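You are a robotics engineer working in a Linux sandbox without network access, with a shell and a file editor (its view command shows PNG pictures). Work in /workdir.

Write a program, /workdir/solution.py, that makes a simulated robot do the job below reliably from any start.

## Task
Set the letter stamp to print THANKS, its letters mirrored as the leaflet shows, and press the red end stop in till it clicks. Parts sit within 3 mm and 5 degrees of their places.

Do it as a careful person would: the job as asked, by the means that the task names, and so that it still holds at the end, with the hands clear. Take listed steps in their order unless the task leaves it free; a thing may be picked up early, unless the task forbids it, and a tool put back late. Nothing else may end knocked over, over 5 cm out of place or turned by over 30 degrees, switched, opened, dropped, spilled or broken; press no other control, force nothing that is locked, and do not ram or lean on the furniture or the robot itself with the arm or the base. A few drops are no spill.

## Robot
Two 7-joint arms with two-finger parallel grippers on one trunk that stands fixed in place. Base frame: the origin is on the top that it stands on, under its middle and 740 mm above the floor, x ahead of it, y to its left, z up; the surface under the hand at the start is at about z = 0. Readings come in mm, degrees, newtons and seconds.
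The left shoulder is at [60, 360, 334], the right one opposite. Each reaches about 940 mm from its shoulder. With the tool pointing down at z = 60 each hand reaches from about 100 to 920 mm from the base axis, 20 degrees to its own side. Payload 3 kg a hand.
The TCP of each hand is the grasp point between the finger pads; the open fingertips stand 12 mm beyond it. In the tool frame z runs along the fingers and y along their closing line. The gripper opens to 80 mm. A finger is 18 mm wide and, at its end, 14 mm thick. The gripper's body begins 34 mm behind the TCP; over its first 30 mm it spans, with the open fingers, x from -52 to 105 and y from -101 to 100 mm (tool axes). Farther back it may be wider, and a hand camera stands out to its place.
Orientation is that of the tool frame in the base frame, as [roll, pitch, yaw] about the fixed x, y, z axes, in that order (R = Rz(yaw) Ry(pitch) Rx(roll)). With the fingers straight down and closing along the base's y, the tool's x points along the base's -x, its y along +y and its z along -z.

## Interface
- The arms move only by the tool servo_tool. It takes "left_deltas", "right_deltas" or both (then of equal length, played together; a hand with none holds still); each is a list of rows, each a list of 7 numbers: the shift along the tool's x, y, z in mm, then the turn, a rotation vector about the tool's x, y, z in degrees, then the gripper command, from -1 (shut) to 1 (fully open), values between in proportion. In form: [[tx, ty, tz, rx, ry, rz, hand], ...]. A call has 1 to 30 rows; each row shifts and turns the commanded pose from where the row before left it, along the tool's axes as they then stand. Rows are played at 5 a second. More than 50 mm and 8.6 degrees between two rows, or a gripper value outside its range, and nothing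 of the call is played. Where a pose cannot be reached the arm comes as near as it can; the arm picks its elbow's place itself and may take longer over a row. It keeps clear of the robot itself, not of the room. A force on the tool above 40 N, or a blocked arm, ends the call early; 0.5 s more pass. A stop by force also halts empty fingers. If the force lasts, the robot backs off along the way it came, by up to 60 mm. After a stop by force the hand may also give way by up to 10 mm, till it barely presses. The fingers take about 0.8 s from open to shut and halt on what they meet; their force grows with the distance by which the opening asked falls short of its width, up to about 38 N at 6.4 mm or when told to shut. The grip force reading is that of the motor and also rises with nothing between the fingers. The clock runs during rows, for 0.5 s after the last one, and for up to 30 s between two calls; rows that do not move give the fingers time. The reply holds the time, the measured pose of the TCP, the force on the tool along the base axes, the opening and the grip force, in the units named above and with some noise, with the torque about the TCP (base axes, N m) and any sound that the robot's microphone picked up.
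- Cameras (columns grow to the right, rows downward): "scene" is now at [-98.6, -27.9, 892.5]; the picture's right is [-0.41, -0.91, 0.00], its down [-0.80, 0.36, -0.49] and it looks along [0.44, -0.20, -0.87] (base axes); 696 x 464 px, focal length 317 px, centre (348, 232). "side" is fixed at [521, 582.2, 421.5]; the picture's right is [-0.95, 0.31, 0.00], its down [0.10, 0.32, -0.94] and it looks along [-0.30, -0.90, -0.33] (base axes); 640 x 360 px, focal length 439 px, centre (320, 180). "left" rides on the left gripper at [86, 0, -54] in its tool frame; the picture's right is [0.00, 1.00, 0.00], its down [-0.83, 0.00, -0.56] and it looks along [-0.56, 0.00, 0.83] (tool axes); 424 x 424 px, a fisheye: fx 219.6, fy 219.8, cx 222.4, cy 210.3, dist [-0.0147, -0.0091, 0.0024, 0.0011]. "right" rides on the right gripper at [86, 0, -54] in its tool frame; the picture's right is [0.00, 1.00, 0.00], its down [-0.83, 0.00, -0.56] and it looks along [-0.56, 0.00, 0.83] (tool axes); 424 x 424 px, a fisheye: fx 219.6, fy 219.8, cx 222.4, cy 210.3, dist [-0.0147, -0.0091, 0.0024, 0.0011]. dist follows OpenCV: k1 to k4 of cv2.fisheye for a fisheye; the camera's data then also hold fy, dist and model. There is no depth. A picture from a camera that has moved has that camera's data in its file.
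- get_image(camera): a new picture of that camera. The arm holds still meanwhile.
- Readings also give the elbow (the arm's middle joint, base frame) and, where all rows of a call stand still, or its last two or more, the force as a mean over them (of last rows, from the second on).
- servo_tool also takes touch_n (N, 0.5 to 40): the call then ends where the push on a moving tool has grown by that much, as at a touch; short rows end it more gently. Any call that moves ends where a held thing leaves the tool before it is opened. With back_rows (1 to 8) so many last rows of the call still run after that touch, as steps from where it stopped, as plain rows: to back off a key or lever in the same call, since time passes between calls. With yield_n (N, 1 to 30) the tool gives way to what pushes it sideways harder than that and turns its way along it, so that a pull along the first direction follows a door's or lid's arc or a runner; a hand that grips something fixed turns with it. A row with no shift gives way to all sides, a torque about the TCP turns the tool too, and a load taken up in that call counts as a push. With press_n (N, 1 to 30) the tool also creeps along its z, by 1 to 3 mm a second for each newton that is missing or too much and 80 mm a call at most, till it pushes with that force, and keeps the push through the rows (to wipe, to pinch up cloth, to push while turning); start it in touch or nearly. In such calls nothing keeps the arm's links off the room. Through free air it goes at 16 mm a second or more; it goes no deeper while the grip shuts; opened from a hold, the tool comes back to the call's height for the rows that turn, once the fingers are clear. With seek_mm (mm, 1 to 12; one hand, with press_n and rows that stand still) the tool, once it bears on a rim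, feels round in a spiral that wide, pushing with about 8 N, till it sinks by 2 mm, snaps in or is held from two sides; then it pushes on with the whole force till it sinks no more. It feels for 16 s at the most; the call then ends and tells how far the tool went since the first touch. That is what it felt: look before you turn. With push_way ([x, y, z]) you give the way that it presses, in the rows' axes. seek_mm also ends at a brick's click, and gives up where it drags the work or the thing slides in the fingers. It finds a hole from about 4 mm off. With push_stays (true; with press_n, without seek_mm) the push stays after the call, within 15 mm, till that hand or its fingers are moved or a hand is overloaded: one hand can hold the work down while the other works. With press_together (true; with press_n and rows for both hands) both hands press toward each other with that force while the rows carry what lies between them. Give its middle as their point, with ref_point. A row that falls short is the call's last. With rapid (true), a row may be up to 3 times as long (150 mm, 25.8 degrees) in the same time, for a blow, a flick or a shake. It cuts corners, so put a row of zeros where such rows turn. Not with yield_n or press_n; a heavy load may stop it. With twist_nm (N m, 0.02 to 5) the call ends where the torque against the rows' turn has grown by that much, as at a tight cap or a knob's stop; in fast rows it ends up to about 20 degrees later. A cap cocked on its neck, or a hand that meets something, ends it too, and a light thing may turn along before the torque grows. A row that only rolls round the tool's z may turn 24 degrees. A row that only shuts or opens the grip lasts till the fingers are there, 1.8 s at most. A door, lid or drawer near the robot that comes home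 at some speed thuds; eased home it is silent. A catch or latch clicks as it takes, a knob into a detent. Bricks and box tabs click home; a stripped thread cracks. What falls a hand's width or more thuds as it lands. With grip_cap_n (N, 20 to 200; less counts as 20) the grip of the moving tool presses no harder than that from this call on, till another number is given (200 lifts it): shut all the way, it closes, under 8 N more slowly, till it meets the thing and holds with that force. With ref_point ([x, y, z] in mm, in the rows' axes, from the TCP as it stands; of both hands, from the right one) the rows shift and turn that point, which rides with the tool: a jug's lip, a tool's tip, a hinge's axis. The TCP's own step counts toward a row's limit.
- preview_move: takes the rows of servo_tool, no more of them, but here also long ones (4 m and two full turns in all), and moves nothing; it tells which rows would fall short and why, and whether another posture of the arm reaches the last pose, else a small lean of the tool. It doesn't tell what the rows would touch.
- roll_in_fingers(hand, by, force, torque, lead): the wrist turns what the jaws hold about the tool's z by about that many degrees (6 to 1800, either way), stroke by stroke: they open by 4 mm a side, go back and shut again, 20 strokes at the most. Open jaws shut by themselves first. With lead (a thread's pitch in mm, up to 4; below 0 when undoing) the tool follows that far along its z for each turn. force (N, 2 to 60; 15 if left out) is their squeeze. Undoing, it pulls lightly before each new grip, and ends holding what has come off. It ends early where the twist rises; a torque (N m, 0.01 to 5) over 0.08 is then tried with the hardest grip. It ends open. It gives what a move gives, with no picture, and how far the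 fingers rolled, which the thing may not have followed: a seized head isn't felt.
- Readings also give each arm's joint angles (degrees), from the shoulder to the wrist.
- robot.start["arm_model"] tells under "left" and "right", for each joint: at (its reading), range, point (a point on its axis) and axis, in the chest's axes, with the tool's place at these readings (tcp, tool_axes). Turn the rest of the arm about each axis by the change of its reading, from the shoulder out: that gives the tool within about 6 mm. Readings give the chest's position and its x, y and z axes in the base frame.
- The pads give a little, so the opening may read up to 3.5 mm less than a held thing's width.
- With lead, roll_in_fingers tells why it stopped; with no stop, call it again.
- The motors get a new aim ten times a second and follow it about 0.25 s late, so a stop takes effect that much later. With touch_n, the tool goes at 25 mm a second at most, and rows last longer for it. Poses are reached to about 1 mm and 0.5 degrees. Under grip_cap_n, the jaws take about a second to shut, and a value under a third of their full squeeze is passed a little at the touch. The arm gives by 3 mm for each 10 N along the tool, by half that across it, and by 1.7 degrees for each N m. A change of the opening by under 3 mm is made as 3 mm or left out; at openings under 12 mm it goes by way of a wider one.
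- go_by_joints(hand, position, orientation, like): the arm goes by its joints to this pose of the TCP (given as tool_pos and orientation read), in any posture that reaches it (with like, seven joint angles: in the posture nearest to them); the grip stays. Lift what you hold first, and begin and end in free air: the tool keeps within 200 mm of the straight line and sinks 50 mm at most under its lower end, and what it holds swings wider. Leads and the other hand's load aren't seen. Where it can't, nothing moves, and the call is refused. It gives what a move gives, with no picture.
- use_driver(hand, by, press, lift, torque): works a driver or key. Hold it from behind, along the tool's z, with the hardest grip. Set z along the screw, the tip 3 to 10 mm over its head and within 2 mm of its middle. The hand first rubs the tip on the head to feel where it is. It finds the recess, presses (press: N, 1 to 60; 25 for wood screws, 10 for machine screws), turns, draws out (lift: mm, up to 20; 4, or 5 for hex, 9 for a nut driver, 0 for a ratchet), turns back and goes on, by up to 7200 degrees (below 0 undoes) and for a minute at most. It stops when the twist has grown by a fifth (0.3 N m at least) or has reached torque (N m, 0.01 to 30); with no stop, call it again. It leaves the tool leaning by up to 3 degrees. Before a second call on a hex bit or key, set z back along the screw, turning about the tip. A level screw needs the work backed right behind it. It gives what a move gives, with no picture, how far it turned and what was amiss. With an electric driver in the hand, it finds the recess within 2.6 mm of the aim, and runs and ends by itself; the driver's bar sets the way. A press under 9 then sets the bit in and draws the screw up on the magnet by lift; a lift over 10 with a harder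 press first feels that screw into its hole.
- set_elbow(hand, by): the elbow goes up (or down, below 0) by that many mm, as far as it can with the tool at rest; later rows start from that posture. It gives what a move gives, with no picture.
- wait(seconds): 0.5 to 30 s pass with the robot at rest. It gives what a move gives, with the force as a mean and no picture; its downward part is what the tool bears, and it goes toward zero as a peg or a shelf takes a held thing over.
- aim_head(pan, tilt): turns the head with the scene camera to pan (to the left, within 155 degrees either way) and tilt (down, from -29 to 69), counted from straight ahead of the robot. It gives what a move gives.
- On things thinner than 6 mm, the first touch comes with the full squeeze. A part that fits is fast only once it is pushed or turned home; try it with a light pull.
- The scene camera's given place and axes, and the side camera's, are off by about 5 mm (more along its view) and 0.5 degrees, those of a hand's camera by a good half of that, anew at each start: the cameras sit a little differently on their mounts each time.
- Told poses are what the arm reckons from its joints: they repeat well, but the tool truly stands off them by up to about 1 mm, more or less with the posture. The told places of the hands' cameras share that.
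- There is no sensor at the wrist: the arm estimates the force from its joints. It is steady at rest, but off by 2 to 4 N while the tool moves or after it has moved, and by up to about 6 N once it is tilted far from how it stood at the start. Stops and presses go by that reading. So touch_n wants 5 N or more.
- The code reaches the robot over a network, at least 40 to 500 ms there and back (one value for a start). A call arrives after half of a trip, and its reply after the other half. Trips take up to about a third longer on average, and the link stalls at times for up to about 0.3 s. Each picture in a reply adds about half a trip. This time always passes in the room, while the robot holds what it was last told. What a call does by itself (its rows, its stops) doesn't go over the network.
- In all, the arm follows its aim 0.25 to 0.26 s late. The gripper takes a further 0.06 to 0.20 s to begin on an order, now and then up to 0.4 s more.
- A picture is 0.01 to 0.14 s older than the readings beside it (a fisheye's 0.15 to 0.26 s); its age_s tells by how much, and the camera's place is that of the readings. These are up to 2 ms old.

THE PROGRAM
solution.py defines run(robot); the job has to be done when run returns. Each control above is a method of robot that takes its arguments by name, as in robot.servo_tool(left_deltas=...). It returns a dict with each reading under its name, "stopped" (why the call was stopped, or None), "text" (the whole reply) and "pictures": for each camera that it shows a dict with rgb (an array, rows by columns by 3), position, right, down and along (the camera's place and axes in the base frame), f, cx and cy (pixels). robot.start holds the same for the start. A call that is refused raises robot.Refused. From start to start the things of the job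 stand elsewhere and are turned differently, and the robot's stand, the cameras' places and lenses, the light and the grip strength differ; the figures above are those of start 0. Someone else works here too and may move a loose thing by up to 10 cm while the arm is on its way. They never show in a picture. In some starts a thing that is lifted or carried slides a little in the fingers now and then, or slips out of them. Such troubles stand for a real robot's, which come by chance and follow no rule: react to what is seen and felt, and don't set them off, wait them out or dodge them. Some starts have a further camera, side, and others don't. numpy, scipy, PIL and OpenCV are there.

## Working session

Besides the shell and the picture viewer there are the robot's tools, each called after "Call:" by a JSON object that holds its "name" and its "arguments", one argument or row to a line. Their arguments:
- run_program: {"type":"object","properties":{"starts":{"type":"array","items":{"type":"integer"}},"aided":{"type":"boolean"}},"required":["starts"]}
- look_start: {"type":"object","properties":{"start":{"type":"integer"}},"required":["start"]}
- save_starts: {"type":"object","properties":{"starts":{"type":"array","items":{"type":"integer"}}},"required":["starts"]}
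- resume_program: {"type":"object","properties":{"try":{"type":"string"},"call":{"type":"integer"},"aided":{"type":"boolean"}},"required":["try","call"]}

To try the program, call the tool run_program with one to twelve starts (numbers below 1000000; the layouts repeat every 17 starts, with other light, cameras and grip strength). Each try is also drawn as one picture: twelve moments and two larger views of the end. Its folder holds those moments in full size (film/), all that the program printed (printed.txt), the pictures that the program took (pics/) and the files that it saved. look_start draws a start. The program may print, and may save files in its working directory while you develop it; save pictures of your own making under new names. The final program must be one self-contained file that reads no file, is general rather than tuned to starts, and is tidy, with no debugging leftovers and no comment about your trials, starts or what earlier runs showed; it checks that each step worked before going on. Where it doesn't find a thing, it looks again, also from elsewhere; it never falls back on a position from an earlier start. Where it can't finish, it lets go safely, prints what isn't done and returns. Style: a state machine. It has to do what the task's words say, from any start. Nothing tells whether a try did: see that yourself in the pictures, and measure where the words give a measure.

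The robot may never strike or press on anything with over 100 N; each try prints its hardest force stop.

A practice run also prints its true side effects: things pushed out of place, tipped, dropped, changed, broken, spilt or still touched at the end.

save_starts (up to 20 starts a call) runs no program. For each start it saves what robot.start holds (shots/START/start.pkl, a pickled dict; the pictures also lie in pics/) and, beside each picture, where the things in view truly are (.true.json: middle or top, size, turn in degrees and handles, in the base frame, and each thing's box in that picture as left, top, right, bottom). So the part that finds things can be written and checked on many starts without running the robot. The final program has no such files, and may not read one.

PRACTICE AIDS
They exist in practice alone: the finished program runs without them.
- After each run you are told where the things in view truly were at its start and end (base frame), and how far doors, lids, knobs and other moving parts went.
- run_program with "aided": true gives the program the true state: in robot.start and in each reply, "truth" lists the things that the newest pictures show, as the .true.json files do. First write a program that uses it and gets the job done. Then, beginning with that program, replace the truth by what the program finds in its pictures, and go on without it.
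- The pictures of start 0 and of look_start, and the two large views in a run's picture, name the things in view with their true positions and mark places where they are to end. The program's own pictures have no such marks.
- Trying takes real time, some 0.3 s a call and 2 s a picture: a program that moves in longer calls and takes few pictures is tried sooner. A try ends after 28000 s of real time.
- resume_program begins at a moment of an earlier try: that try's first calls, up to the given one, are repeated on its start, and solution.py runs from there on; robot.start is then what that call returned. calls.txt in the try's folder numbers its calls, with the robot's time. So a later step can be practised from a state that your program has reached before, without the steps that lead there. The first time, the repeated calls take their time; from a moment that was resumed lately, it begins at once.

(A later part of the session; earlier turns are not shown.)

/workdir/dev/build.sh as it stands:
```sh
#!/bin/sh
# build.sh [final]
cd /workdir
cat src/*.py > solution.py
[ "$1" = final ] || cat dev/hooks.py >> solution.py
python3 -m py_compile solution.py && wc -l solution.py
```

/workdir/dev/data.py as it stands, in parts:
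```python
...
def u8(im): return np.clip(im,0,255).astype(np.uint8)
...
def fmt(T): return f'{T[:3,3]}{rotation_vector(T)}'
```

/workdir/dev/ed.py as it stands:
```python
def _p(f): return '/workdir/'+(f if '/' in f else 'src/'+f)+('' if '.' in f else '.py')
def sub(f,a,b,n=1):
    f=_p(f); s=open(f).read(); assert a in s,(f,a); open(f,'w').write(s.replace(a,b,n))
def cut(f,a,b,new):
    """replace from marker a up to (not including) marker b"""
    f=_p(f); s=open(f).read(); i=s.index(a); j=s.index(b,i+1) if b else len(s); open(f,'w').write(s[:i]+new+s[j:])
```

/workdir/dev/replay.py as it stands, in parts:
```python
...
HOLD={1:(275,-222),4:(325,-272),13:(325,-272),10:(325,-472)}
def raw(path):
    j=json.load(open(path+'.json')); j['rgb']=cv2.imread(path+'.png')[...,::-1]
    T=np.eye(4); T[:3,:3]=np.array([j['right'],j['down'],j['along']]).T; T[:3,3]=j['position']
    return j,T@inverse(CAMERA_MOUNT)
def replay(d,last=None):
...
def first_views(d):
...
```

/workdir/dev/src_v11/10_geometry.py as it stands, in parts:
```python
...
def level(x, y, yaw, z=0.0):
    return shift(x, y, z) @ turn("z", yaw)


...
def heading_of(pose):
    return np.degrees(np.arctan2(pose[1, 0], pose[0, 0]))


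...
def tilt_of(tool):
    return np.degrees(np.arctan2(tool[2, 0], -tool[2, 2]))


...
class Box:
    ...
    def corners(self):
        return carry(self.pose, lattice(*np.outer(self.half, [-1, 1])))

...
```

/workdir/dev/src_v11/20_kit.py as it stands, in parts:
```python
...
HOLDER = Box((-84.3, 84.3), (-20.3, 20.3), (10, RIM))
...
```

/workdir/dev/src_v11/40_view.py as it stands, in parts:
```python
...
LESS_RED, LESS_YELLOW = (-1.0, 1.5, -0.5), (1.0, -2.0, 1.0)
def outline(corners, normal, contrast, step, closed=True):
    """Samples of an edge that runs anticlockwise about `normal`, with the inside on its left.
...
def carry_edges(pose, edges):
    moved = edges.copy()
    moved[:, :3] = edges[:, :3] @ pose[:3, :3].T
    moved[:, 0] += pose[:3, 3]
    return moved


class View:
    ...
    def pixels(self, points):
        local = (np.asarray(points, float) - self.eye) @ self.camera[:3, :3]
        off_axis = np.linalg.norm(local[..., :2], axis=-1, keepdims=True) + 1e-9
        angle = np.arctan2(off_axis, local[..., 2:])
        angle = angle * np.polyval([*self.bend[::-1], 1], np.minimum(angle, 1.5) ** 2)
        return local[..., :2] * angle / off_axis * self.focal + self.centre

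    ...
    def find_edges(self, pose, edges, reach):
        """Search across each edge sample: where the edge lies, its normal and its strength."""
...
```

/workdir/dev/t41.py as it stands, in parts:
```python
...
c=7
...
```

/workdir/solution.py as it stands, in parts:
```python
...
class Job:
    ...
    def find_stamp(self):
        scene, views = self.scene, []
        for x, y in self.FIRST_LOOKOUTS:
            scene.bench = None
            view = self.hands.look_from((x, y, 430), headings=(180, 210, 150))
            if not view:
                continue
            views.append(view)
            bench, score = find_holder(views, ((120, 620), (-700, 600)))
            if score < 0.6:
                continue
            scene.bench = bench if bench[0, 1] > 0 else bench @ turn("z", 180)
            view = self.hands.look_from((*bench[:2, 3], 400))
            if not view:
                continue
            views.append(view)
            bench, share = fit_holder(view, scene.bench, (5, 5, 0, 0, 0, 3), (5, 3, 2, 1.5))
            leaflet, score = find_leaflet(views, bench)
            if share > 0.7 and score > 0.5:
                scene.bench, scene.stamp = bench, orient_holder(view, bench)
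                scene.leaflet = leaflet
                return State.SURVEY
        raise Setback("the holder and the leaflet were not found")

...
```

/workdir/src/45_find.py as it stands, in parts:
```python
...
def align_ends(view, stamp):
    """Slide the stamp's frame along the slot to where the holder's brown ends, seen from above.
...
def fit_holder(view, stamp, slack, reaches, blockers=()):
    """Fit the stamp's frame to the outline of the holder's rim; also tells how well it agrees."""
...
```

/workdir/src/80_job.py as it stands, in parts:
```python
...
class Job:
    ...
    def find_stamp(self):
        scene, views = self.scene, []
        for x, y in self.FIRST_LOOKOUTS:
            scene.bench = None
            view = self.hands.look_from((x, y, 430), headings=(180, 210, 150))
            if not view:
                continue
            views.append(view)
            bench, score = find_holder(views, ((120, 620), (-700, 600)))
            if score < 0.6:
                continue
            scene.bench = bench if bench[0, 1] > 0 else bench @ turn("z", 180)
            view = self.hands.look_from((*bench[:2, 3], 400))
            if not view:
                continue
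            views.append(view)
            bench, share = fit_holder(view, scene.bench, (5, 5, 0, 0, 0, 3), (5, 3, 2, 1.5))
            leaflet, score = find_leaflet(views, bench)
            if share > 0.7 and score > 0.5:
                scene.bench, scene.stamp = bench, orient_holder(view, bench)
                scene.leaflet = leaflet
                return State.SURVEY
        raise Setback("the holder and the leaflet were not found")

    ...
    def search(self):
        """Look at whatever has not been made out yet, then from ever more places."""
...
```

```bash
cd /workdir && python3 - <<'E'
exec(open('/workdir/dev/ed.py').read())
sub('80_job','''            bench, share = fit_holder(view, scene.bench, (5, 5, 0, 0, 0, 3), (5, 3, 2, 1.5))
''','''            bench, share = fit_holder(view, align_ends(view, scene.bench), (5, 5, 0, 0, 0, 3),
                                      (5, 3, 2, 1.5))
''')
E
for t in runs/0[123]*/trace.txt; do n=$(sed -n '/^FIND_STAMP/,/^SURVEY/p' $t | grep "holder" | awk '{print $NF}' | tr '\n' ' '); echo "$t $n"; done | awk '$2<0.78 || NF>2'
cat > /tmp/x.py <<'E'
exec(open("dev/replay.py").read())
ims=[]
for d in ('runs/017_start401','runs/019_start508','runs/028_start648'):
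    s=int(d.split('start')[1]); hx,hy=HOLD.get(s%17,(325,-172))
    f,v=[x for x in first_views(d) if x[1].eye[2]<415][0]
    b,sh=fit_holder(v,align_ends(v,level(hx,hy,90)),(5,5,0,0,0,3),(5,3,2,1.5)); print(d,fmt(b),sh,v.eye)
    u,w=v.pixels(np.array([hx,hy,75.])).astype(int); K=7
    im=cv2.resize(u8(v.rgb)[w-30:w+30,u-80:u+80],None,fx=K,fy=K,interpolation=cv2.INTER_CUBIC)
    e0=outline(HOLDER.corners()[[1,5,7,3]],(0,0,1),LESS_RED,2.5); e=carry_edges(b,e0)
    found,normal,strength=v.find_edges(b,e0,1.5); miss=((v.pixels(e[:,0])-found)*normal).sum(1)
    for p,m,s in zip(v.pixels(e[:,0]),miss,strength): cv2.circle(im,tuple(np.int32((p-(u-80,w-30)+.5)*K)),2,(0,255,0) if abs(m)<1 and s>.25 else (255,0,0) if s>.25 else (0,0,255),-1)
    ims.append(im)
cv2.imwrite('/tmp/c.png',np.vstack(ims)[...,::-1])
E
python3 /tmp/x.py
```

```text
runs/017_start401/trace.txt 0.66 0.89 
runs/019_start508/trace.txt 0.75 
runs/024_start588/trace.txt 0.67 0.87 
runs/027_start636/trace.txt 0.75 
runs/029_start316/trace.txt 0.77 
runs/017_start401 [ 323.83 -471.58    0.  ][ 0.    0.   90.11] 0.6746987951807228 [ 319.7  -463.79  404.69]
runs/019_start508 [ 322.67 -173.73    0.  ][ 0.    0.   90.37] 0.6867469879518072 [ 326.68 -170.94  396.  ]
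runs/028_start648 [ 325.56 -171.57    0.  ][ 0.    0.   90.09] 0.7048192771084337 [ 323.56 -173.2   398.83]
```

View /tmp/c.png

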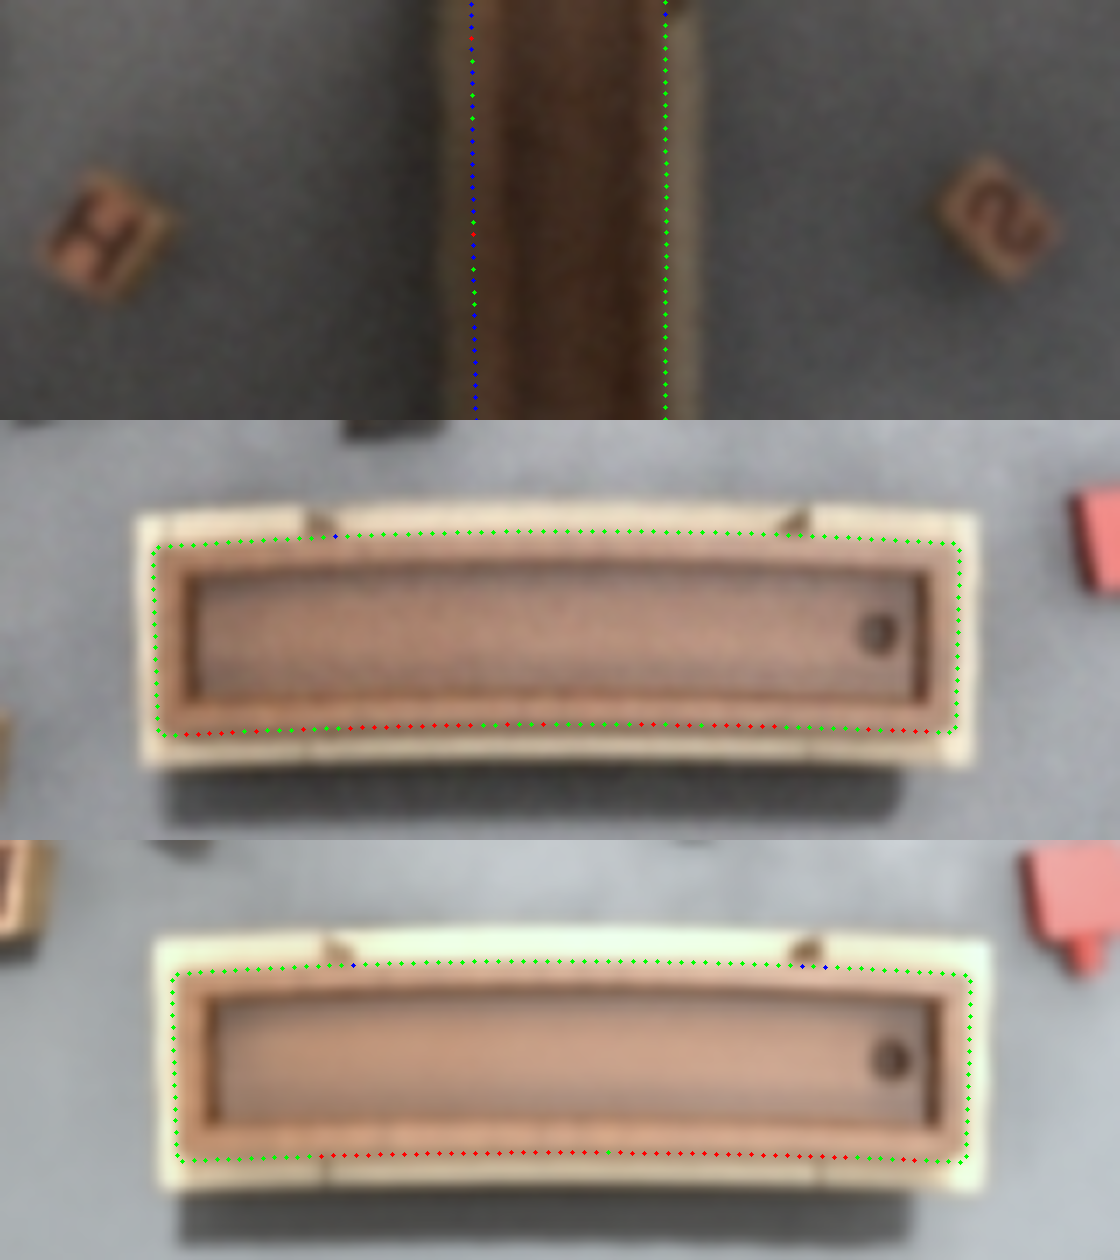

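```bash
cd /workdir && python3 - <<'E'
exec(open('/workdir/dev/ed.py').read())
sub('80_job','if share > 0.7 and score > 0.5:','if share > 0.6 and score > 0.5:')
E
dev/build.sh final; cp solution.py dev/final_v12.py; rm -rf dev/src_v12; cp -r src dev/src_v12; diff dev/final_v11.py solution.py; awk 'length>100' solution.py | wc -l
python3 -c "print([(s,s%17) for s in range(666,712)])"
```

```text
2178 solution.py
757a758,772
> def align_ends(view, stamp):
>     """Slide the stamp's frame along the slot to where the holder's brown ends, seen from above.
> 
>     The slot's and the cradle's ends lie close by, and an edge fit could take them for the rim's.
>     """
>     def brown_at(offset):
>         points = carry(stamp, lattice(slides + offset, span(-15, 15, 3), [RIM]))
>         return view.sample(view.pixels(points), view.brown).reshape(len(slides), -1).mean(1)
> 
>     slides = span(-14, 14, 1)
>     inside, outside = HOLDER.half[0] - 2.5, HOLDER.half[0] + 2.5
>     contrast = sum(brown_at(way * inside) - brown_at(way * outside) for way in (1, -1))
>     return stamp @ shift(slides[contrast.argmax()])
> 
> 
1846c1861,1862
<             bench, share = fit_holder(view, scene.bench, (5, 5, 0, 0, 0, 3), (5, 3, 2, 1.5))
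---
>             bench, share = fit_holder(view, align_ends(view, scene.bench), (5, 5, 0, 0, 0, 3),
>                                       (5, 3, 2, 1.5))
1848c1864
<             if share > 0.7 and score > 0.5:
---
>             if share > 0.6 and score > 0.5:
0
[(666, 3), (667, 4), (668, 5), (669, 6), (670, 7), (671, 8), (672, 9), (673, 10), (674, 11), (675, 12), (676, 13), (677, 14), (678, 15), (679, 16), (680, 0), (681, 1), (682, 2), (683, 3), (684, 4), (685, 5), (686, 6), (687, 7), (688, 8), (689, 9), (690, 10), (691, 11), (692, 12), (693, 13), (694, 14), (695, 15), (696, 16), (697, 0), (698, 1), (699, 2), (700, 3), (701, 4), (702, 5), (703, 6), (704, 7), (705, 8), (706, 9), (707, 10), (708, 11), (709, 12), (710, 13), (711, 14)]
```

Call:
{"name": "run_program", "arguments": {
  "starts": [666,667,668,669,670,671,672,673,676,681,690,707]
}}

```text
start 666: the program ran to its end; ended at 443 s after 284 calls; force stops 0; side effects: none; picture: runs/033_start666/film.png
truly, at the start (base frame, mm): letter t block middle [205.0, -116.0, 15.0], turned 6.0 degrees; letter h block middle [221.0, -392.0, 15.0], turned 176.0 degrees; letter a block middle [433.0, -240.0, 15.0], turned -32.0 degrees; letter n block middle [278.0, 72.0, 15.0], turned -161.0 degrees; letter k block middle [315.0, -375.0, 15.0], turned 116.0 degrees; letter s block middle [145.0, -244.0, 15.0], turned -48.0 degrees; end stop middle [429.0, -136.0, 8.0], turned 127.0 degrees; stamp leaflet middle [600.0, -240.0, 133.0], turned -92.0 degrees; letter r block middle [265.0, -377.0, 15.0], turned -86.0 degrees; stamp holder middle [325.0, -172.0, 41.0], turned -90.0 degrees; letter e block middle [335.0, 38.0, 15.0], turned -96.0 degrees; gold diamond middle [410.0, 213.0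, 13.0], turned -96.0 degrees
truly, at the end (base frame, mm): letter t block middle [325.0, -240.0, 79.0], turned -90.0 degrees; letter h block middle [326.0, -218.0, 79.0], turned -90.0 degrees; letter a block middle [326.0, -193.0, 79.0], turned -90.0 degrees; letter n block middle [326.0, -167.0, 79.0], turned 90.0 degrees; letter k block middle [325.0, -143.0, 79.0], turned -90.0 degrees; letter s block middle [326.0, -123.0, 79.0], turned -90.0 degrees; end stop middle [325.0, -103.0, 71.0], turned 91.0 degrees
The letter T is in the slot.
The letter H is in the slot.
The letter A is in the slot.
The letter N is in the slot.
The letter K is in the slot.
The letter S is in the slot.
The end stop is in the slot.
Done: the stamp is set to THANKS and its end stop has clicked.

start 667: the program ran to its end; ended at 507 s after 342 calls; force stops 0; side effects: none; picture: runs/033_start667/film.png
truly, at the start (base frame, mm): letter t block middle [100.0, -160.0, 15.0], turned 4.0 degrees; letter h block middle [427.0, -250.0, 15.0], turned 84.0 degrees; letter a block middle [424.0, -175.0, 15.0], turned 135.0 degrees; letter n block middle [331.0, 0.0, 15.0], turned -7.0 degrees; letter k block middle [159.0, -221.0, 15.0], turned -93.0 degrees; letter s block middle [305.0, -112.0, 15.0], turned 167.0 degrees; end stop middle [422.0, -301.0, 8.0], turned 148.0 degrees; stamp leaflet middle [603.0, -246.0, 133.0], turned -86.0 degrees; letter r block middle [265.0, -477.0, 15.0], turned -86.0 degrees; stamp holder middle [325.0, -272.0, 41.0], turned -90.0 degrees; gold diamond middle [410.0, 113.0, 13.0], turned -96.0 degrees; letter e block middle [335.0, -62.0, 15.0], turned -96.0 degrees; gold diamond middle [410.0, 198.0, 13.0], turned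 -111.0 degrees
truly, at the end (base frame, mm): letter t block middle [325.0, -339.0, 79.0], turned -90.0 degrees; letter h block middle [325.0, -317.0, 79.0], turned 90.0 degrees; letter a block middle [325.0, -292.0, 79.0], turned -90.0 degrees; letter n block middle [325.0, -267.0, 79.0], turned -90.0 degrees; letter k block middle [325.0, -243.0, 79.0], turned -90.0 degrees; letter s block middle [325.0, -223.0, 79.0], turned -90.0 degrees; end stop middle [325.0, -203.0, 71.0], turned 90.0 degrees
The letter T is in the slot.
The letter H is in the slot.
The letter A is in the slot.
CARRY: the left arm was stopped: stopped (left hand): the held thing left the tool; the commanded pose is now the measured one
The letter N is in the slot.
The letter K is in the slot.
The letter S is in the slot.
The end stop is in the slot.
Done: the stamp is set to THANKS and its end stop has clicked.

start 668: the program ran to its end; ended at 372 s after 253 calls; force stops 1, the hardest at 40 N; side effects: none; picture: runs/033_start668/film.png
truly, at the start (base frame, mm): letter t block middle [438.0, -58.0, 15.0], turned -44.0 degrees; letter h block middle [188.0, -234.0, 15.0], turned -22.0 degrees; letter a block middle [271.0, -309.0, 15.0], turned 111.0 degrees; letter n block middle [132.0, -139.0, 15.0], turned -89.0 degrees; letter k block middle [126.0, -46.0, 15.0], turned -169.0 degrees; letter s block middle [339.0, 78.0, 15.0], turned -123.0 degrees; end stop middle [235.0, -116.0, 8.0], turned 56.0 degrees; stamp leaflet middle [594.0, -66.0, 133.0], turned -86.0 degrees; letter r block middle [265.0, -377.0, 15.0], turned -86.0 degrees; stamp holder middle [325.0, -172.0, 41.0], turned -90.0 degrees; letter e block middle [335.0, 38.0, 15.0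], turned -96.0 degrees
truly, at the end (base frame, mm): letter t block middle [326.0, -239.0, 79.0], turned -90.0 degrees; letter h block middle [326.0, -217.0, 79.0], turned -90.0 degrees; letter a block middle [326.0, -192.0, 79.0], turned -90.0 degrees; letter n block middle [326.0, -166.0, 79.0], turned -90.0 degrees; letter k block middle [326.0, -143.0, 79.0], turned -90.0 degrees; letter s block middle [326.0, -121.0, 79.0], turned -91.0 degrees; end stop middle [326.0, -103.0, 71.0], turned 91.0 degrees
The letter T is in the slot.
The letter H is in the slot.
The letter A is in the slot.
The letter N is in the slot.
The letter K is in the slot.
The letter S is in the slot.
The end stop is in the slot.
Done: the stamp is set to THANKS and its end stop has clicked.

start 669: the program ran to its end; ended at 357 s after 239 calls; force stops 0; side effects: none; picture: runs/033_start669/film.png
truly, at the start (base frame, mm): letter t block middle [460.0, 114.0, 15.0], turned -114.0 degrees; letter h block middle [382.0, -321.0, 15.0], turned 78.0 degrees; letter a block middle [309.0, -324.0, 15.0], turned 15.0 degrees; letter n block middle [436.0, -109.0, 15.0], turned -99.0 degrees; letter k block middle [410.0, -378.0, 15.0], turned -176.0 degrees; letter s block middle [431.0, -256.0, 15.0], turned -108.0 degrees; end stop middle [120.0, 13.0, 8.0], turned 170.0 degrees; letter r block middle [265.0, -377.0, 15.0], turned -86.0 degrees; stamp holder middle [325.0, -172.0, 41.0], turned -90.0 degrees; stamp leaflet middle [596.0, -173.0, 133.0], turned -89.0 degrees
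truly, at the end (base frame, mm): letter t block middle [325.0, -239.0, 79.0], turned -90.0 degrees; letter h block middle [325.0, -217.0, 79.0], turned 90.0 degrees; letter a block middle [325.0, -192.0, 79.0], turned -90.0 degrees; letter n block middle [325.0, -167.0, 79.0], turned -90.0 degrees; letter k block middle [325.0, -143.0, 79.0], turned -90.0 degrees; letter s block middle [325.0, -123.0, 79.0], turned -90.0 degrees; end stop middle [325.0, -103.0, 71.0], turned 90.0 degrees
The letter T is in the slot.
The letter H is in the slot.
The letter A is in the slot.
The letter N is in the slot.
The letter K is in the slot.
The letter S is in the slot.
The end stop is in the slot.
Done: the stamp is set to THANKS and its end stop has clicked.

start 670: the program ran to its end; ended at 581 s after 366 calls; force stops 0; side effects: none; picture: runs/033_start670/film.png
truly, at the start (base frame, mm): letter t block middle [186.0, -82.0, 15.0], turned 36.0 degrees; letter h block middle [308.0, -437.0, 15.0], turned -123.0 degrees; letter a block middle [383.0, -345.0, 15.0], turned -137.0 degrees; letter n block middle [168.0, -198.0, 15.0], turned 37.0 degrees; letter k block middle [432.0, -164.0, 15.0], turned 0.0 degrees; letter s block middle [216.0, 61.0, 15.0], turned 124.0 degrees; end stop middle [230.0, -219.0, 8.0], turned 68.0 degrees; stamp leaflet middle [579.0, -228.0, 133.0], turned -92.0 degrees; letter r block middle [265.0, -377.0, 15.0], turned -86.0 degrees; stamp holder middle [325.0, -172.0, 41.0], turned -90.0 degrees; letter e block middle [335.0, 38.0, 15.0], turned -96.0 degrees
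truly, at the end (base frame, mm): letter t block middle [326.0, -240.0, 79.0], turned -90.0 degrees; letter h block middle [325.0, -218.0, 79.0], turned -90.0 degrees; letter a block middle [325.0, -193.0, 79.0], turned -90.0 degrees; letter n block middle [325.0, -167.0, 79.0], turned 90.0 degrees; letter k block middle [325.0, -143.0, 79.0], turned -90.0 degrees; letter s block middle [326.0, -123.0, 79.0], turned -90.0 degrees; end stop middle [326.0, -103.0, 71.0], turned 90.0 degrees
The letter T is in the slot.
The letter H is in the slot.
The letter A is in the slot.
The letter N is in the slot.
The letter K is in the slot.
The letter S is in the slot.
CARRY: the left arm was stopped: stopped (left hand): the held thing left the tool; the commanded pose is now the measured one
GRIP: the fingers missed the end stop
CARRY: the left arm was stopped: stopped (left hand): the held thing left the tool; the commanded pose is now the measured one
The end stop is in the slot.
Done: the stamp is set to THANKS and its end stop has clicked.

start 671: the program ran to its end; ended at 396 s after 262 calls; force stops 0; side effects: none; picture: runs/033_start671/film.png
truly, at the start (base frame, mm): letter t block middle [392.0, -209.0, 15.0], turned 46.0 degrees; letter h block middle [307.0, -314.0, 15.0], turned -3.0 degrees; letter a block middle [192.0, -294.0, 15.0], turned 73.0 degrees; letter n block middle [226.0, -21.0, 15.0], turned -15.0 degrees; letter k block middle [221.0, -188.0, 15.0], turned 130.0 degrees; letter s block middle [393.0, -295.0, 15.0], turned 17.0 degrees; end stop middle [202.0, 90.0, 8.0], turned -139.0 degrees; stamp leaflet middle [582.0, -89.0, 133.0], turned -93.0 degrees; stamp holder middle [325.0, -172.0, 41.0], turned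 -90.0 degrees; letter r block middle [265.0, -377.0, 15.0], turned -86.0 degrees; letter e block middle [335.0, 38.0, 15.0], turned -96.0 degrees; gold diamond middle [410.0, 213.0, 13.0], turned -96.0 degrees
truly, at the end (base frame, mm): letter t block middle [325.0, -239.0, 79.0], turned -90.0 degrees; letter h block middle [325.0, -217.0, 79.0], turned 90.0 degrees; letter a block middle [325.0, -192.0, 79.0], turned -90.0 degrees; letter n block middle [325.0, -167.0, 79.0], turned -90.0 degrees; letter k block middle [325.0, -143.0, 79.0], turned -90.0 degrees; letter s block middle [325.0, -123.0, 79.0], turned -90.0 degrees; end stop middle [325.0, -103.0, 71.0], turned 90.0 degrees
The letter T is in the slot.
The letter H is in the slot.
The letter A is in the slot.
The letter N is in the slot.
The letter K is in the slot.
The letter S is in the slot.
The end stop is in the slot.
Done: the stamp is set to THANKS and its end stop has clicked.

start 672: the program ran to its end; ended at 292 s after 200 calls; force stops 0; side effects: none; picture: runs/033_start672/film.png
truly, at the start (base frame, mm): letter t block middle [237.0, -246.0, 15.0], turned 170.0 degrees; letter h block middle [162.0, -184.0, 15.0], turned -130.0 degrees; letter a block middle [442.0, -195.0, 15.0], turned -149.0 degrees; letter n block middle [439.0, 55.0, 15.0], turned 161.0 degrees; letter k block middle [228.0, -134.0, 15.0], turned -146.0 degrees; letter s block middle [335.0, -30.0, 15.0], turned -152.0 degrees; end stop middle [332.0, 94.0, 8.0], turned 85.0 degrees; stamp leaflet middle [600.0, -218.0, 133.0], turned -92.0 degrees; stamp holder middle [325.0, -172.0, 41.0], turned -90.0 degrees; letter r block middle [265.0, -377.0, 15.0], turned -86.0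 degrees; letter e block middle [335.0, 38.0, 15.0], turned -96.0 degrees
truly, at the end (base frame, mm): letter t block middle [325.0, -239.0, 79.0], turned -90.0 degrees; letter h block middle [325.0, -217.0, 79.0], turned -90.0 degrees; letter a block middle [325.0, -192.0, 79.0], turned -90.0 degrees; letter n block middle [325.0, -167.0, 79.0], turned -90.0 degrees; letter k block middle [325.0, -143.0, 79.0], turned -91.0 degrees; letter s block middle [325.0, -122.0, 79.0], turned -91.0 degrees; end stop middle [325.0, -103.0, 71.0], turned 91.0 degrees
The letter T is in the slot.
The letter H is in the slot.
The letter A is in the slot.
The letter N is in the slot.
The letter K is in the slot.
The letter S is in the slot.
The end stop is in the slot.
Done: the stamp is set to THANKS and its end stop has clicked.

start 673: the program ran to its end; ended at 433 s after 288 calls; force stops 0; side effects: none; picture: runs/033_start673/film.png
truly, at the start (base frame, mm): letter t block middle [161.0, -576.0, 15.0], turned -126.0 degrees; letter h block middle [444.0, -475.0, 15.0], turned -37.0 degrees; letter a block middle [418.0, -612.0, 15.0], turned 117.0 degrees; letter n block middle [355.0, -218.0, 15.0], turned -58.0 degrees; letter k block middle [439.0, -364.0, 15.0], turned 73.0 degrees; letter s block middle [219.0, -476.0, 15.0], turned 47.0 degrees; end stop middle [217.0, -340.0, 8.0], turned 40.0 degrees; gold diamond middle [410.0, -2.0, 13.0], turned -111.0 degrees; gold diamond middle [410.0, -87.0, 13.0], turned -96.0 degrees; sample mosaic middle [567.0, 148.0, 68.0], turned -90.0 degrees; gold diamond middle [335.0, -2.0, 13.0], turned -101.0 degrees; letter r block middle [265.0, -677.0, 15.0], turned -86.0 degrees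; beige diamond middle [335.0, -87.0, 8.0], turned -83.0 degrees; black diamond middle [260.0, -2.0, 17.0], turned -97.0 degrees; black diamond middle [260.0, -87.0, 17.0], turned -88.0 degrees; hexagon frame middle [335.0, 148.0, 11.0], turned -90.0 degrees
truly, at the end (base frame, mm): letter t block middle [325.0, -539.0, 79.0], turned -90.0 degrees; letter h block middle [325.0, -517.0, 79.0], turned -90.0 degrees; letter a block middle [326.0, -492.0, 79.0], turned -90.0 degrees; letter n block middle [326.0, -466.0, 79.0], turned -90.0 degrees; letter k block middle [326.0, -443.0, 79.0], turned -91.0 degrees; letter s block middle [326.0, -422.0, 79.0], turned -90.0 degrees; end stop middle [326.0, -403.0, 71.0], turned 89.0 degrees
The letter T is in the slot.
The letter H is in the slot.
The letter A is in the slot.
The letter N is in the slot.
The letter K is in the slot.
The letter S is in the slot.
The end stop is in the slot.
Done: the stamp is set to THANKS and its end stop has clicked.

start 676: the program ran to its end; ended at 539 s after 378 calls; force stops 0; side effects: none; picture: runs/033_start676/film.png
truly, at the start (base frame, mm): letter t block middle [440.0, -48.0, 15.0], turned 56.0 degrees; letter h block middle [184.0, -437.0, 15.0], turned 91.0 degrees; letter a block middle [351.0, -539.0, 15.0], turned -140.0 degrees; letter n block middle [246.0, -329.0, 15.0], turned -103.0 degrees; letter k block middle [160.0, -234.0, 15.0], turned -74.0 degrees; letter s block middle [222.0, -210.0, 15.0], turned -50.0 degrees; end stop middle [399.0, -217.0, 8.0], turned 2.0 degrees; stamp leaflet middle [596.0, -148.0, 133.0], turned -83.0 degrees; letter e block middle [335.0, -62.0, 15.0], turned -96.0 degrees; letter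 r block middle [265.0, -477.0, 15.0], turned -86.0 degrees; gold diamond middle [410.0, 113.0, 13.0], turned -96.0 degrees; stamp holder middle [325.0, -272.0, 41.0], turned -90.0 degrees; beige diamond middle [335.0, 113.0, 8.0], turned -83.0 degrees; gold diamond middle [410.0, 198.0, 13.0], turned -111.0 degrees; black diamond middle [260.0, 113.0, 17.0], turned -88.0 degrees
truly, at the end (base frame, mm): letter t block middle [325.0, -340.0, 79.0], turned -90.0 degrees; letter h block middle [325.0, -318.0, 79.0], turned 90.0 degrees; letter a block middle [325.0, -293.0, 79.0], turned -90.0 degrees; letter n block middle [325.0, -267.0, 79.0], turned 90.0 degrees; letter k block middle [371.0, 131.0, 15.0], turned -9.0 degrees; letter s block middle [219.0, -216.0, 15.0], turned -46.0 degrees; end stop middle [399.0, -217.0, 8.0], turned 2.0 degrees
The letter T is in the slot.
The letter H is in the slot.
The letter A is in the slot.
The letter N is in the slot.
CARRY: the left arm was stopped: stopped (left hand): the held thing left the tool; the commanded pose is now the measured one
SEARCH: the letter K was not found
SEARCH: the letter K was not found
SEARCH: the letter K was not found
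Not done: the letter K is not in its place; the letter S is not in its place; the end stop is not in its place; the end stop has not clicked.

start 681: the program ran to its end; ended at 900 s after 528 calls; force stops 0; side effects: none; picture: runs/033_start681/film.png
truly, at the start (base frame, mm): letter t block middle [228.0, -47.0, 15.0], turned -57.0 degrees; letter h block middle [364.0, -178.0, 15.0], turned 53.0 degrees; letter a block middle [393.0, -290.0, 15.0], turned 151.0 degrees; letter n block middle [151.0, -219.0, 15.0], turned 151.0 degrees; letter k block middle [288.0, -384.0, 15.0], turned 23.0 degrees; letter s block middle [129.0, -26.0, 15.0], turned 39.0 degrees; end stop middle [128.0, -147.0, 8.0], turned -29.0 degrees; stamp leaflet middle [537.0, -108.0, 133.0], turned -91.0 degrees; stamp holder middle [275.0, -222.0, 41.0], turned -90.0 degrees; letter r block middle [215.0, -427.0, 15.0], turned -86.0 degrees; letter e block middle [285.0, -12.0, 15.0], turned -96.0 degrees; gold diamond middle [360.0, 163.0, 13.0], turned -96.0 degrees
truly, at the end (base frame, mm): letter t block middle [275.0, -290.0, 79.0], turned -90.0 degrees; letter h block middle [276.0, -268.0, 79.0], turned 90.0 degrees; letter a block middle [276.0, -243.0, 79.0], turned -90.0 degrees; letter n block middle [275.0, -217.0, 79.0], turned 90.0 degrees; letter k block middle [275.0, -193.0, 79.0], turned -90.0 degrees; letter s block middle [276.0, -173.0, 79.0], turned -90.0 degrees; end stop middle [276.0, -153.0, 71.0], turned 90.0 degrees
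CARRY: the left arm was stopped: stopped (left hand): the held thing left the tool; the commanded pose is now the measured one
The letter T is in the slot.
The letter H is in the slot.
The letter A is in the slot.
GRIP: the fingers missed the letter N
The letter N is in the slot.
The letter K is in the slot.
CARRY: the left arm was stopped: stopped (left hand): the held thing left the tool; the commanded pose is now the measured one
CARRY: the left arm was stopped: stopped (left hand): the held thing left the tool; the commanded pose is now the measured one
CARRY: the left arm was stopped: stopped (left hand): the held thing left the tool; the commanded pose is now the measured one
CARRY: the right arm was stopped: stopped (right hand): the held thing left the tool; the commanded pose is now the measured one
The letter S is in the slot.
The end stop is in the slot.
Done: the stamp is set to THANKS and its end stop has clicked.

start 690: the program ran to its end; ended at 628 s after 329 calls; force stops 0; side effects: none; picture: runs/033_start690/film.png
truly, at the start (base frame, mm): letter t block middle [161.0, -576.0, 15.0], turned -126.0 degrees; letter h block middle [444.0, -475.0, 15.0], turned -37.0 degrees; letter a block middle [418.0, -612.0, 15.0], turned 117.0 degrees; letter n block middle [355.0, -218.0, 15.0], turned -58.0 degrees; letter k block middle [439.0, -364.0, 15.0], turned 73.0 degrees; letter s block middle [219.0, -476.0, 15.0], turned 47.0 degrees; end stop middle [217.0, -340.0, 8.0], turned 40.0 degrees; gold diamond middle [410.0, -87.0, 13.0], turned -96.0 degrees; gold diamond middle [410.0, -2.0, 13.0], turned -111.0 degrees; sample mosaic middle [567.0, 148.0, 68.0], turned -90.0 degrees; beige diamond middle [335.0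, -87.0, 8.0], turned -83.0 degrees; gold diamond middle [335.0, -2.0, 13.0], turned -101.0 degrees; letter r block middle [265.0, -677.0, 15.0], turned -86.0 degrees; letter e block middle [335.0, -262.0, 15.0], turned -96.0 degrees; black diamond middle [260.0, -87.0, 17.0], turned -88.0 degrees; black diamond middle [260.0, -2.0, 17.0], turned -97.0 degrees
truly, at the end (base frame, mm): letter t block middle [325.0, -540.0, 79.0], turned -90.0 degrees; letter h block middle [325.0, -518.0, 79.0], turned -90.0 degrees; letter a block middle [326.0, -493.0, 79.0], turned -90.0 degrees; letter n block middle [325.0, -467.0, 79.0], turned -90.0 degrees; letter k block middle [325.0, -443.0, 79.0], turned -90.0 degrees; letter s block middle [326.0, -422.0, 79.0], turned -90.0 degrees; end stop middle [325.0, -403.0, 71.0], turned 90.0 degrees
The letter T is in the slot.
GRIP: the fingers missed the letter H
The letter H is in the slot.
The letter A is in the slot.
The letter N is in the slot.
The letter K is in the slot.
The letter S is in the slot.
The end stop is in the slot.
Done: the stamp is set to THANKS and its end stop has clicked.

start 707: the program ran to its end; ended at 481 s after 294 calls; force stops 0; side effects: none; picture: runs/033_start707/film.png
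truly, at the start (base frame, mm): letter t block middle [161.0, -576.0, 15.0], turned -126.0 degrees; letter h block middle [444.0, -475.0, 15.0], turned -37.0 degrees; letter a block middle [418.0, -612.0, 15.0], turned 117.0 degrees; letter n block middle [355.0, -218.0, 15.0], turned -58.0 degrees; letter k block middle [439.0, -364.0, 15.0], turned 73.0 degrees; letter s block middle [219.0, -476.0, 15.0], turned 47.0 degrees; end stop middle [217.0, -340.0, 8.0], turned 40.0 degrees; sample mosaic middle [567.0, 148.0, 68.0], turned -90.0 degrees; letter r block middle [265.0, -677.0, 15.0], turned -86.0 degrees; gold diamond middle [410.0, -2.0, 13.0], turned -111.0 degrees; gold diamond middle [410.0, -87.0, 13.0], turned -96.0 degrees; gold diamond middle [335.0, -2.0, 13.0], turned -101.0 degrees; beige diamond middle [335.0, -87.0, 8.0], turned -83.0 degrees
truly, at the end (base frame, mm): letter t block middle [325.0, -539.0, 79.0], turned -90.0 degrees; letter h block middle [325.0, -517.0, 79.0], turned -90.0 degrees; letter a block middle [325.0, -492.0, 79.0], turned -90.0 degrees; letter n block middle [325.0, -466.0, 79.0], turned -90.0 degrees; letter k block middle [325.0, -442.0, 79.0], turned -89.0 degrees; letter s block middle [325.0, -422.0, 79.0], turned -90.0 degrees; end stop middle [325.0, -402.0, 71.0], turned 90.0 degrees
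The letter T is in the slot.
The letter H is in the slot.
The letter A is in the slot.
GRIP: the fingers missed the letter N
The letter N is in the slot.
The letter K is in the slot.
The letter S is in the slot.
The end stop is in the slot.
Done: the stamp is set to THANKS and its end stop has clicked.
```

View /workdir/runs/033_start676/film.png

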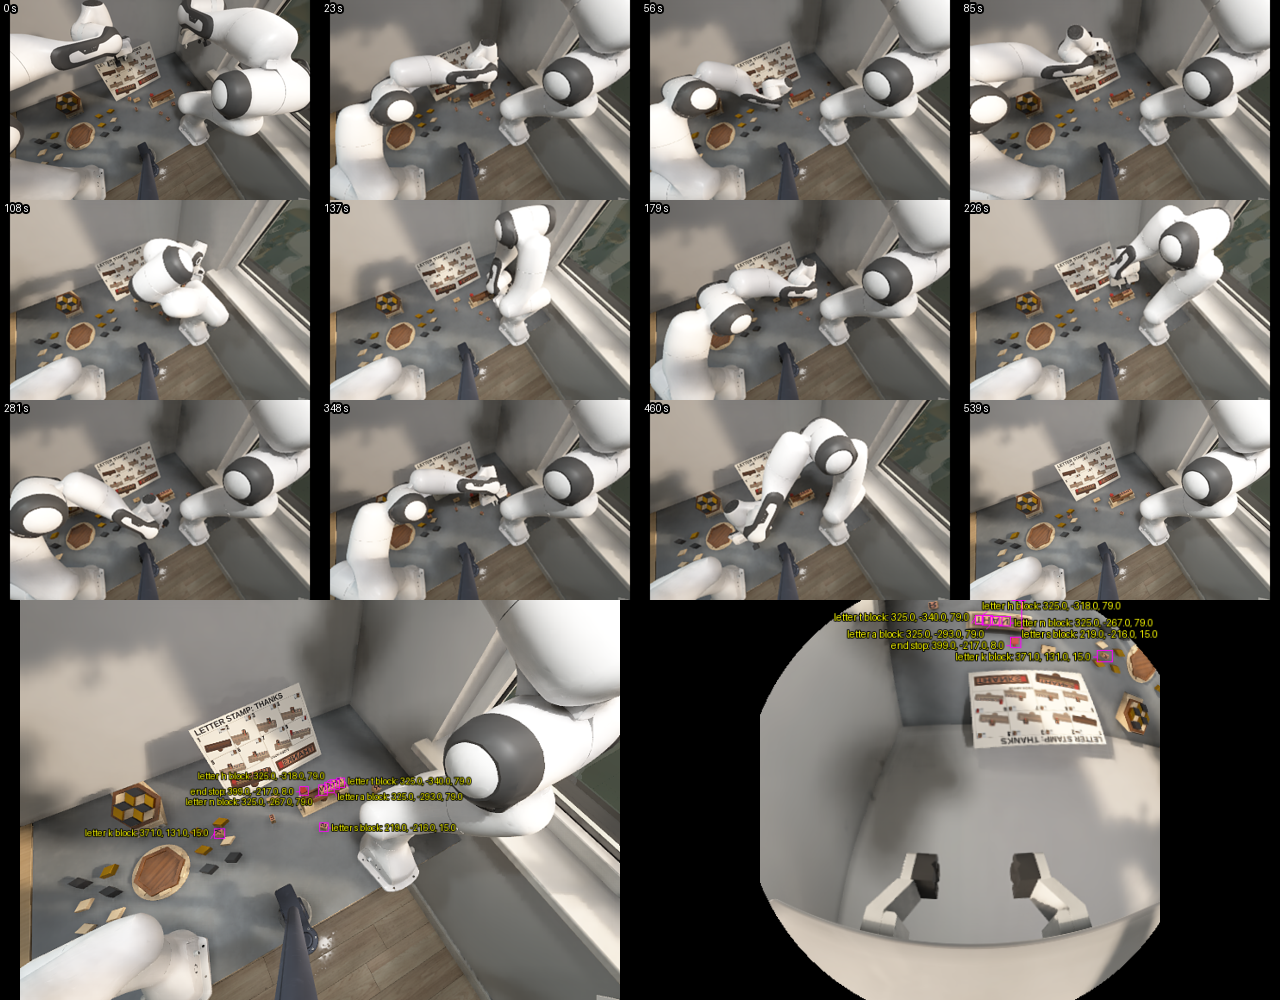

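```bash
cd /workdir; cat dev/t58.py; grep -v "servo_tool$\|go_by_joints$\|get_image$" runs/033_start676/calls.txt runs/033_start668/calls.txt | head; python3 - <<'E'
exec(open('dev/replay.py').read())
d='runs/033_start676'
for f in sorted(glob.glob(d+'/pics/*.json')):
    if re.search('left|right',f):
        j,t=raw(f[:-5]); print(f[-14:-5],t[:3,3].round(),np.round(j['position']),round(heading_of(t)),round(tilt_of(t)),j.get('time_s'))
E
```

```text
import sys,json,glob,numpy as np
d,lo,hi=sys.argv[1],int(sys.argv[2]),int(sys.argv[3])
for l in open(f'runs/{d}/calls.txt'):
    if not l[0].isdigit(): continue
    n=int(l.split()[0])
    if lo<=n<=hi:
        f=glob.glob(f'runs/{d}/pics/{n:03d}_*.json'); s=''
        if f: j=json.load(open(f[0])); s=f"{f[0].split('_')[-1]} {np.round(j['position'])} along{np.round(j['along'],2)}"
        print(l.strip(),s)
/000_left [480. -65. 366.] [394. -65. 420.] -180 0 None
000_right [ 378. -500.  394.] [ 292. -500.  449.] -180 0 None
/001_left [480. -65. 366.] [394. -65. 420.] 180 0 None
002_right [ 378. -500.  394.] [ 292. -500.  449.] -180 0 None
/006_left [ 358. -101.  356.] [ 290. -102.  430.] -180 15 None
/012_left [ 393. -269.  326.] [ 324. -269.  400.] -180 15 None
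/017_left [362. -73. 216.] [292. -73. 290.] 180 15 None
/021_left [ 362. -273.  215.] [ 293. -273.  290.] 180 15 None
/026_left [ 294. -405.  216.] [ 294. -474.  290.] -90 15 None
/033_left [ 246. -332.   90.] [ 319. -348.  158.] -13 10 None
/040_left [435. -55. 128.] [456. -24. 222.] 56 36 None
/052_left [ 323. -334.  137.] [ 323. -372.  231.] -90 36 None
/062_left [ 324. -334.  138.] [ 324. -370.  233.] -90 37 None
074_right [ 245. -430.  124.] [ 215. -392.  214.] 129 30 None
093_right [ 423. -434.  124.] [ 382. -410.  214.] 150 30 None
099_right [ 233. -424.   98.] [ 225. -426.  200.] -164 53 None
115_right [ 183. -113.  123.] [ 176. -117.  224.] -150 53 None
/122_left [ 178. -116.  125.] [135. -42. 179.] 121 0 None
/133_left [ 325. -318.  134.] [ 325. -232.  189.] 90 0 None
/142_left [ 324. -316.  136.] [ 324. -230.  190.] 90 0 None
151_right [ 351. -538.  128.] [ 322. -562.  222.] -140 36 None
163_right [ 323. -289.  137.] [ 323. -327.  231.] -90 36 None
171_right [ 324. -290.  138.] [ 324. -329.  231.] -90 35 None
176_right [ 419. -435.  128.] [ 448. -386.  212.] 60 24 None
187_right [ 325. -266.  136.] [ 324. -323.  220.] -90 24 None
199_right [ 324. -265.  137.] [ 323. -322.  221.] -90 23 None
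/207_left [ 161. -236.  125.] [ 256. -209.  150.] 16 -18 None
/222_left [ 125. -172.  124.] [ 210. -123.  149.] 30 -18 None
/228_left [ 122. -172.  127.] [ 159. -234.  197.] -59 12 None
/239_left [ 326. -205.  165.] [ 326. -275.  240.] -90 15 None
/242_left [ 362. -170.   96.] [ 362. -239.  171.] -90 15 None
/246_left [ 432. -302.   96.] [ 362. -302.  170.] 180 15 None
/249_left [ 393. -204.  186.] [ 324. -204.  260.] 180 15 None
/253_left [ 362. -273.  186.] [ 293. -273.  260.] 180 15 None
/256_left [ 472. -239.  186.] [ 412. -274.  260.] -150 15 None
/260_left [361. -74. 185.] [292. -74. 260.] -180 15 None
/263_left [521. -74. 185.] [452. -74. 260.] 180 15 None
/266_left [ 192. -109.  185.] [132. -74. 260.] 150 15 None
/271_left [ 218. -321.   80.] [ 171. -321.  170.] 180 30 None
/275_left [392.  47. 186.] [323.  46. 260.] 180 15 None
/279_left [ 295. -405.  185.] [ 295. -474.  259.] -90 15 None
/282_left [ 414. -404.  186.] [ 414. -474.  260.] -90 15 None
290_right [ 383. -520.  185.] [ 323. -554.  260.] -150 15 None
293_right [160. 106. 185.] [ 91. 105. 260.] -180 15 None
297_right [ 583. -484.  186.] [ 583. -553.  260.] -90 15 None
301_right [ 393. -273.  166.] [ 324. -273.  240.] 180 15 None
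304_right [ 430. -285.   96.] [ 361. -285.  170.] 180 15 None
307_right [ 430. -326.   95.] [ 361. -326.  170.] 180 15 None
310_right [ 429. -230.   95.] [ 360. -230.  170.] 180 15 None
313_right [ 392. -203.  145.] [ 323. -203.  219.] 180 15 None
316_right [ 361. -274.  146.] [ 292. -274.  220.] 180 15 None
319_right [ 481. -273.  145.] [ 412. -273.  220.] 180 15 None
323_right [360. -74. 145.] [291. -74. 219.] 180 15 None
326_right [ 452. -142.  145.] [452. -73. 219.] 90 15 None
/332_left [ 147. -234.  130.] [ 123. -275.  219.] -120 30 None
/335_left [202. -74. 145.] [133. -74. 220.] -180 15 None
/338_left [391.  46. 145.] [322.  47. 220.] 180 15 None
/343_left [ 294. -405.  145.] [ 294. -474.  219.] -90 15 None
/346_left [ 413. -405.  145.] [ 413. -474.  219.] -90 15 None
353_right [ 382. -519.  145.] [ 322. -553.  220.] -150 15 None
358_right [160. 105. 146.] [ 91. 105. 220.] 180 15 None
362_right [ 583. -484.  145.] [ 582. -552.  220.] -90 15 None
365_right [ 393. -273.  165.] [ 324. -273.  240.] -180 15 None
368_right [ 430. -284.   95.] [ 361. -284.  170.] -180 15 None
371_right [ 426. -323.   95.] [ 357. -323.  170.] -180 15 None
374_right [ 428. -230.   95.] [ 359. -230.  170.] -180 15 None
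378_right [ 392. -203.  225.] [ 323. -203.  300.] -180 15 None
381_right [ 361. -274.  225.] [ 292. -274.  300.] -180 15 None
384_right [ 481. -273.  225.] [ 412. -274.  300.] -180 15 None
387_right [360. -73. 226.] [291. -74. 300.] -180 15 None
390_right [520. -73. 225.] [450. -74. 300.] -180 15 None
393_right [190. -40. 225.] [130. -74. 299.] -150 15 None
396_right [389.  47. 226.] [320.  47. 300.] -180 15 None
399_right [ 360. -474.  226.] [ 292. -474.  300.] 180 15 None
402_right [ 481. -473.  225.] [ 412. -473.  299.] 180 15 None
406_right [ 382. -519.  225.] [ 322. -553.  300.] -150 15 None
410_right [532.  28. 225.] [601.  28. 300.] 0 15 None
414_right [160. 106. 225.] [ 91. 106. 300.] -180 15 None
418_right [ 583. -484.  225.] [ 583. -553.  300.] -90 15 None
421_right [ 392. -274.  165.] [ 323. -274.  240.] -180 15 None
```

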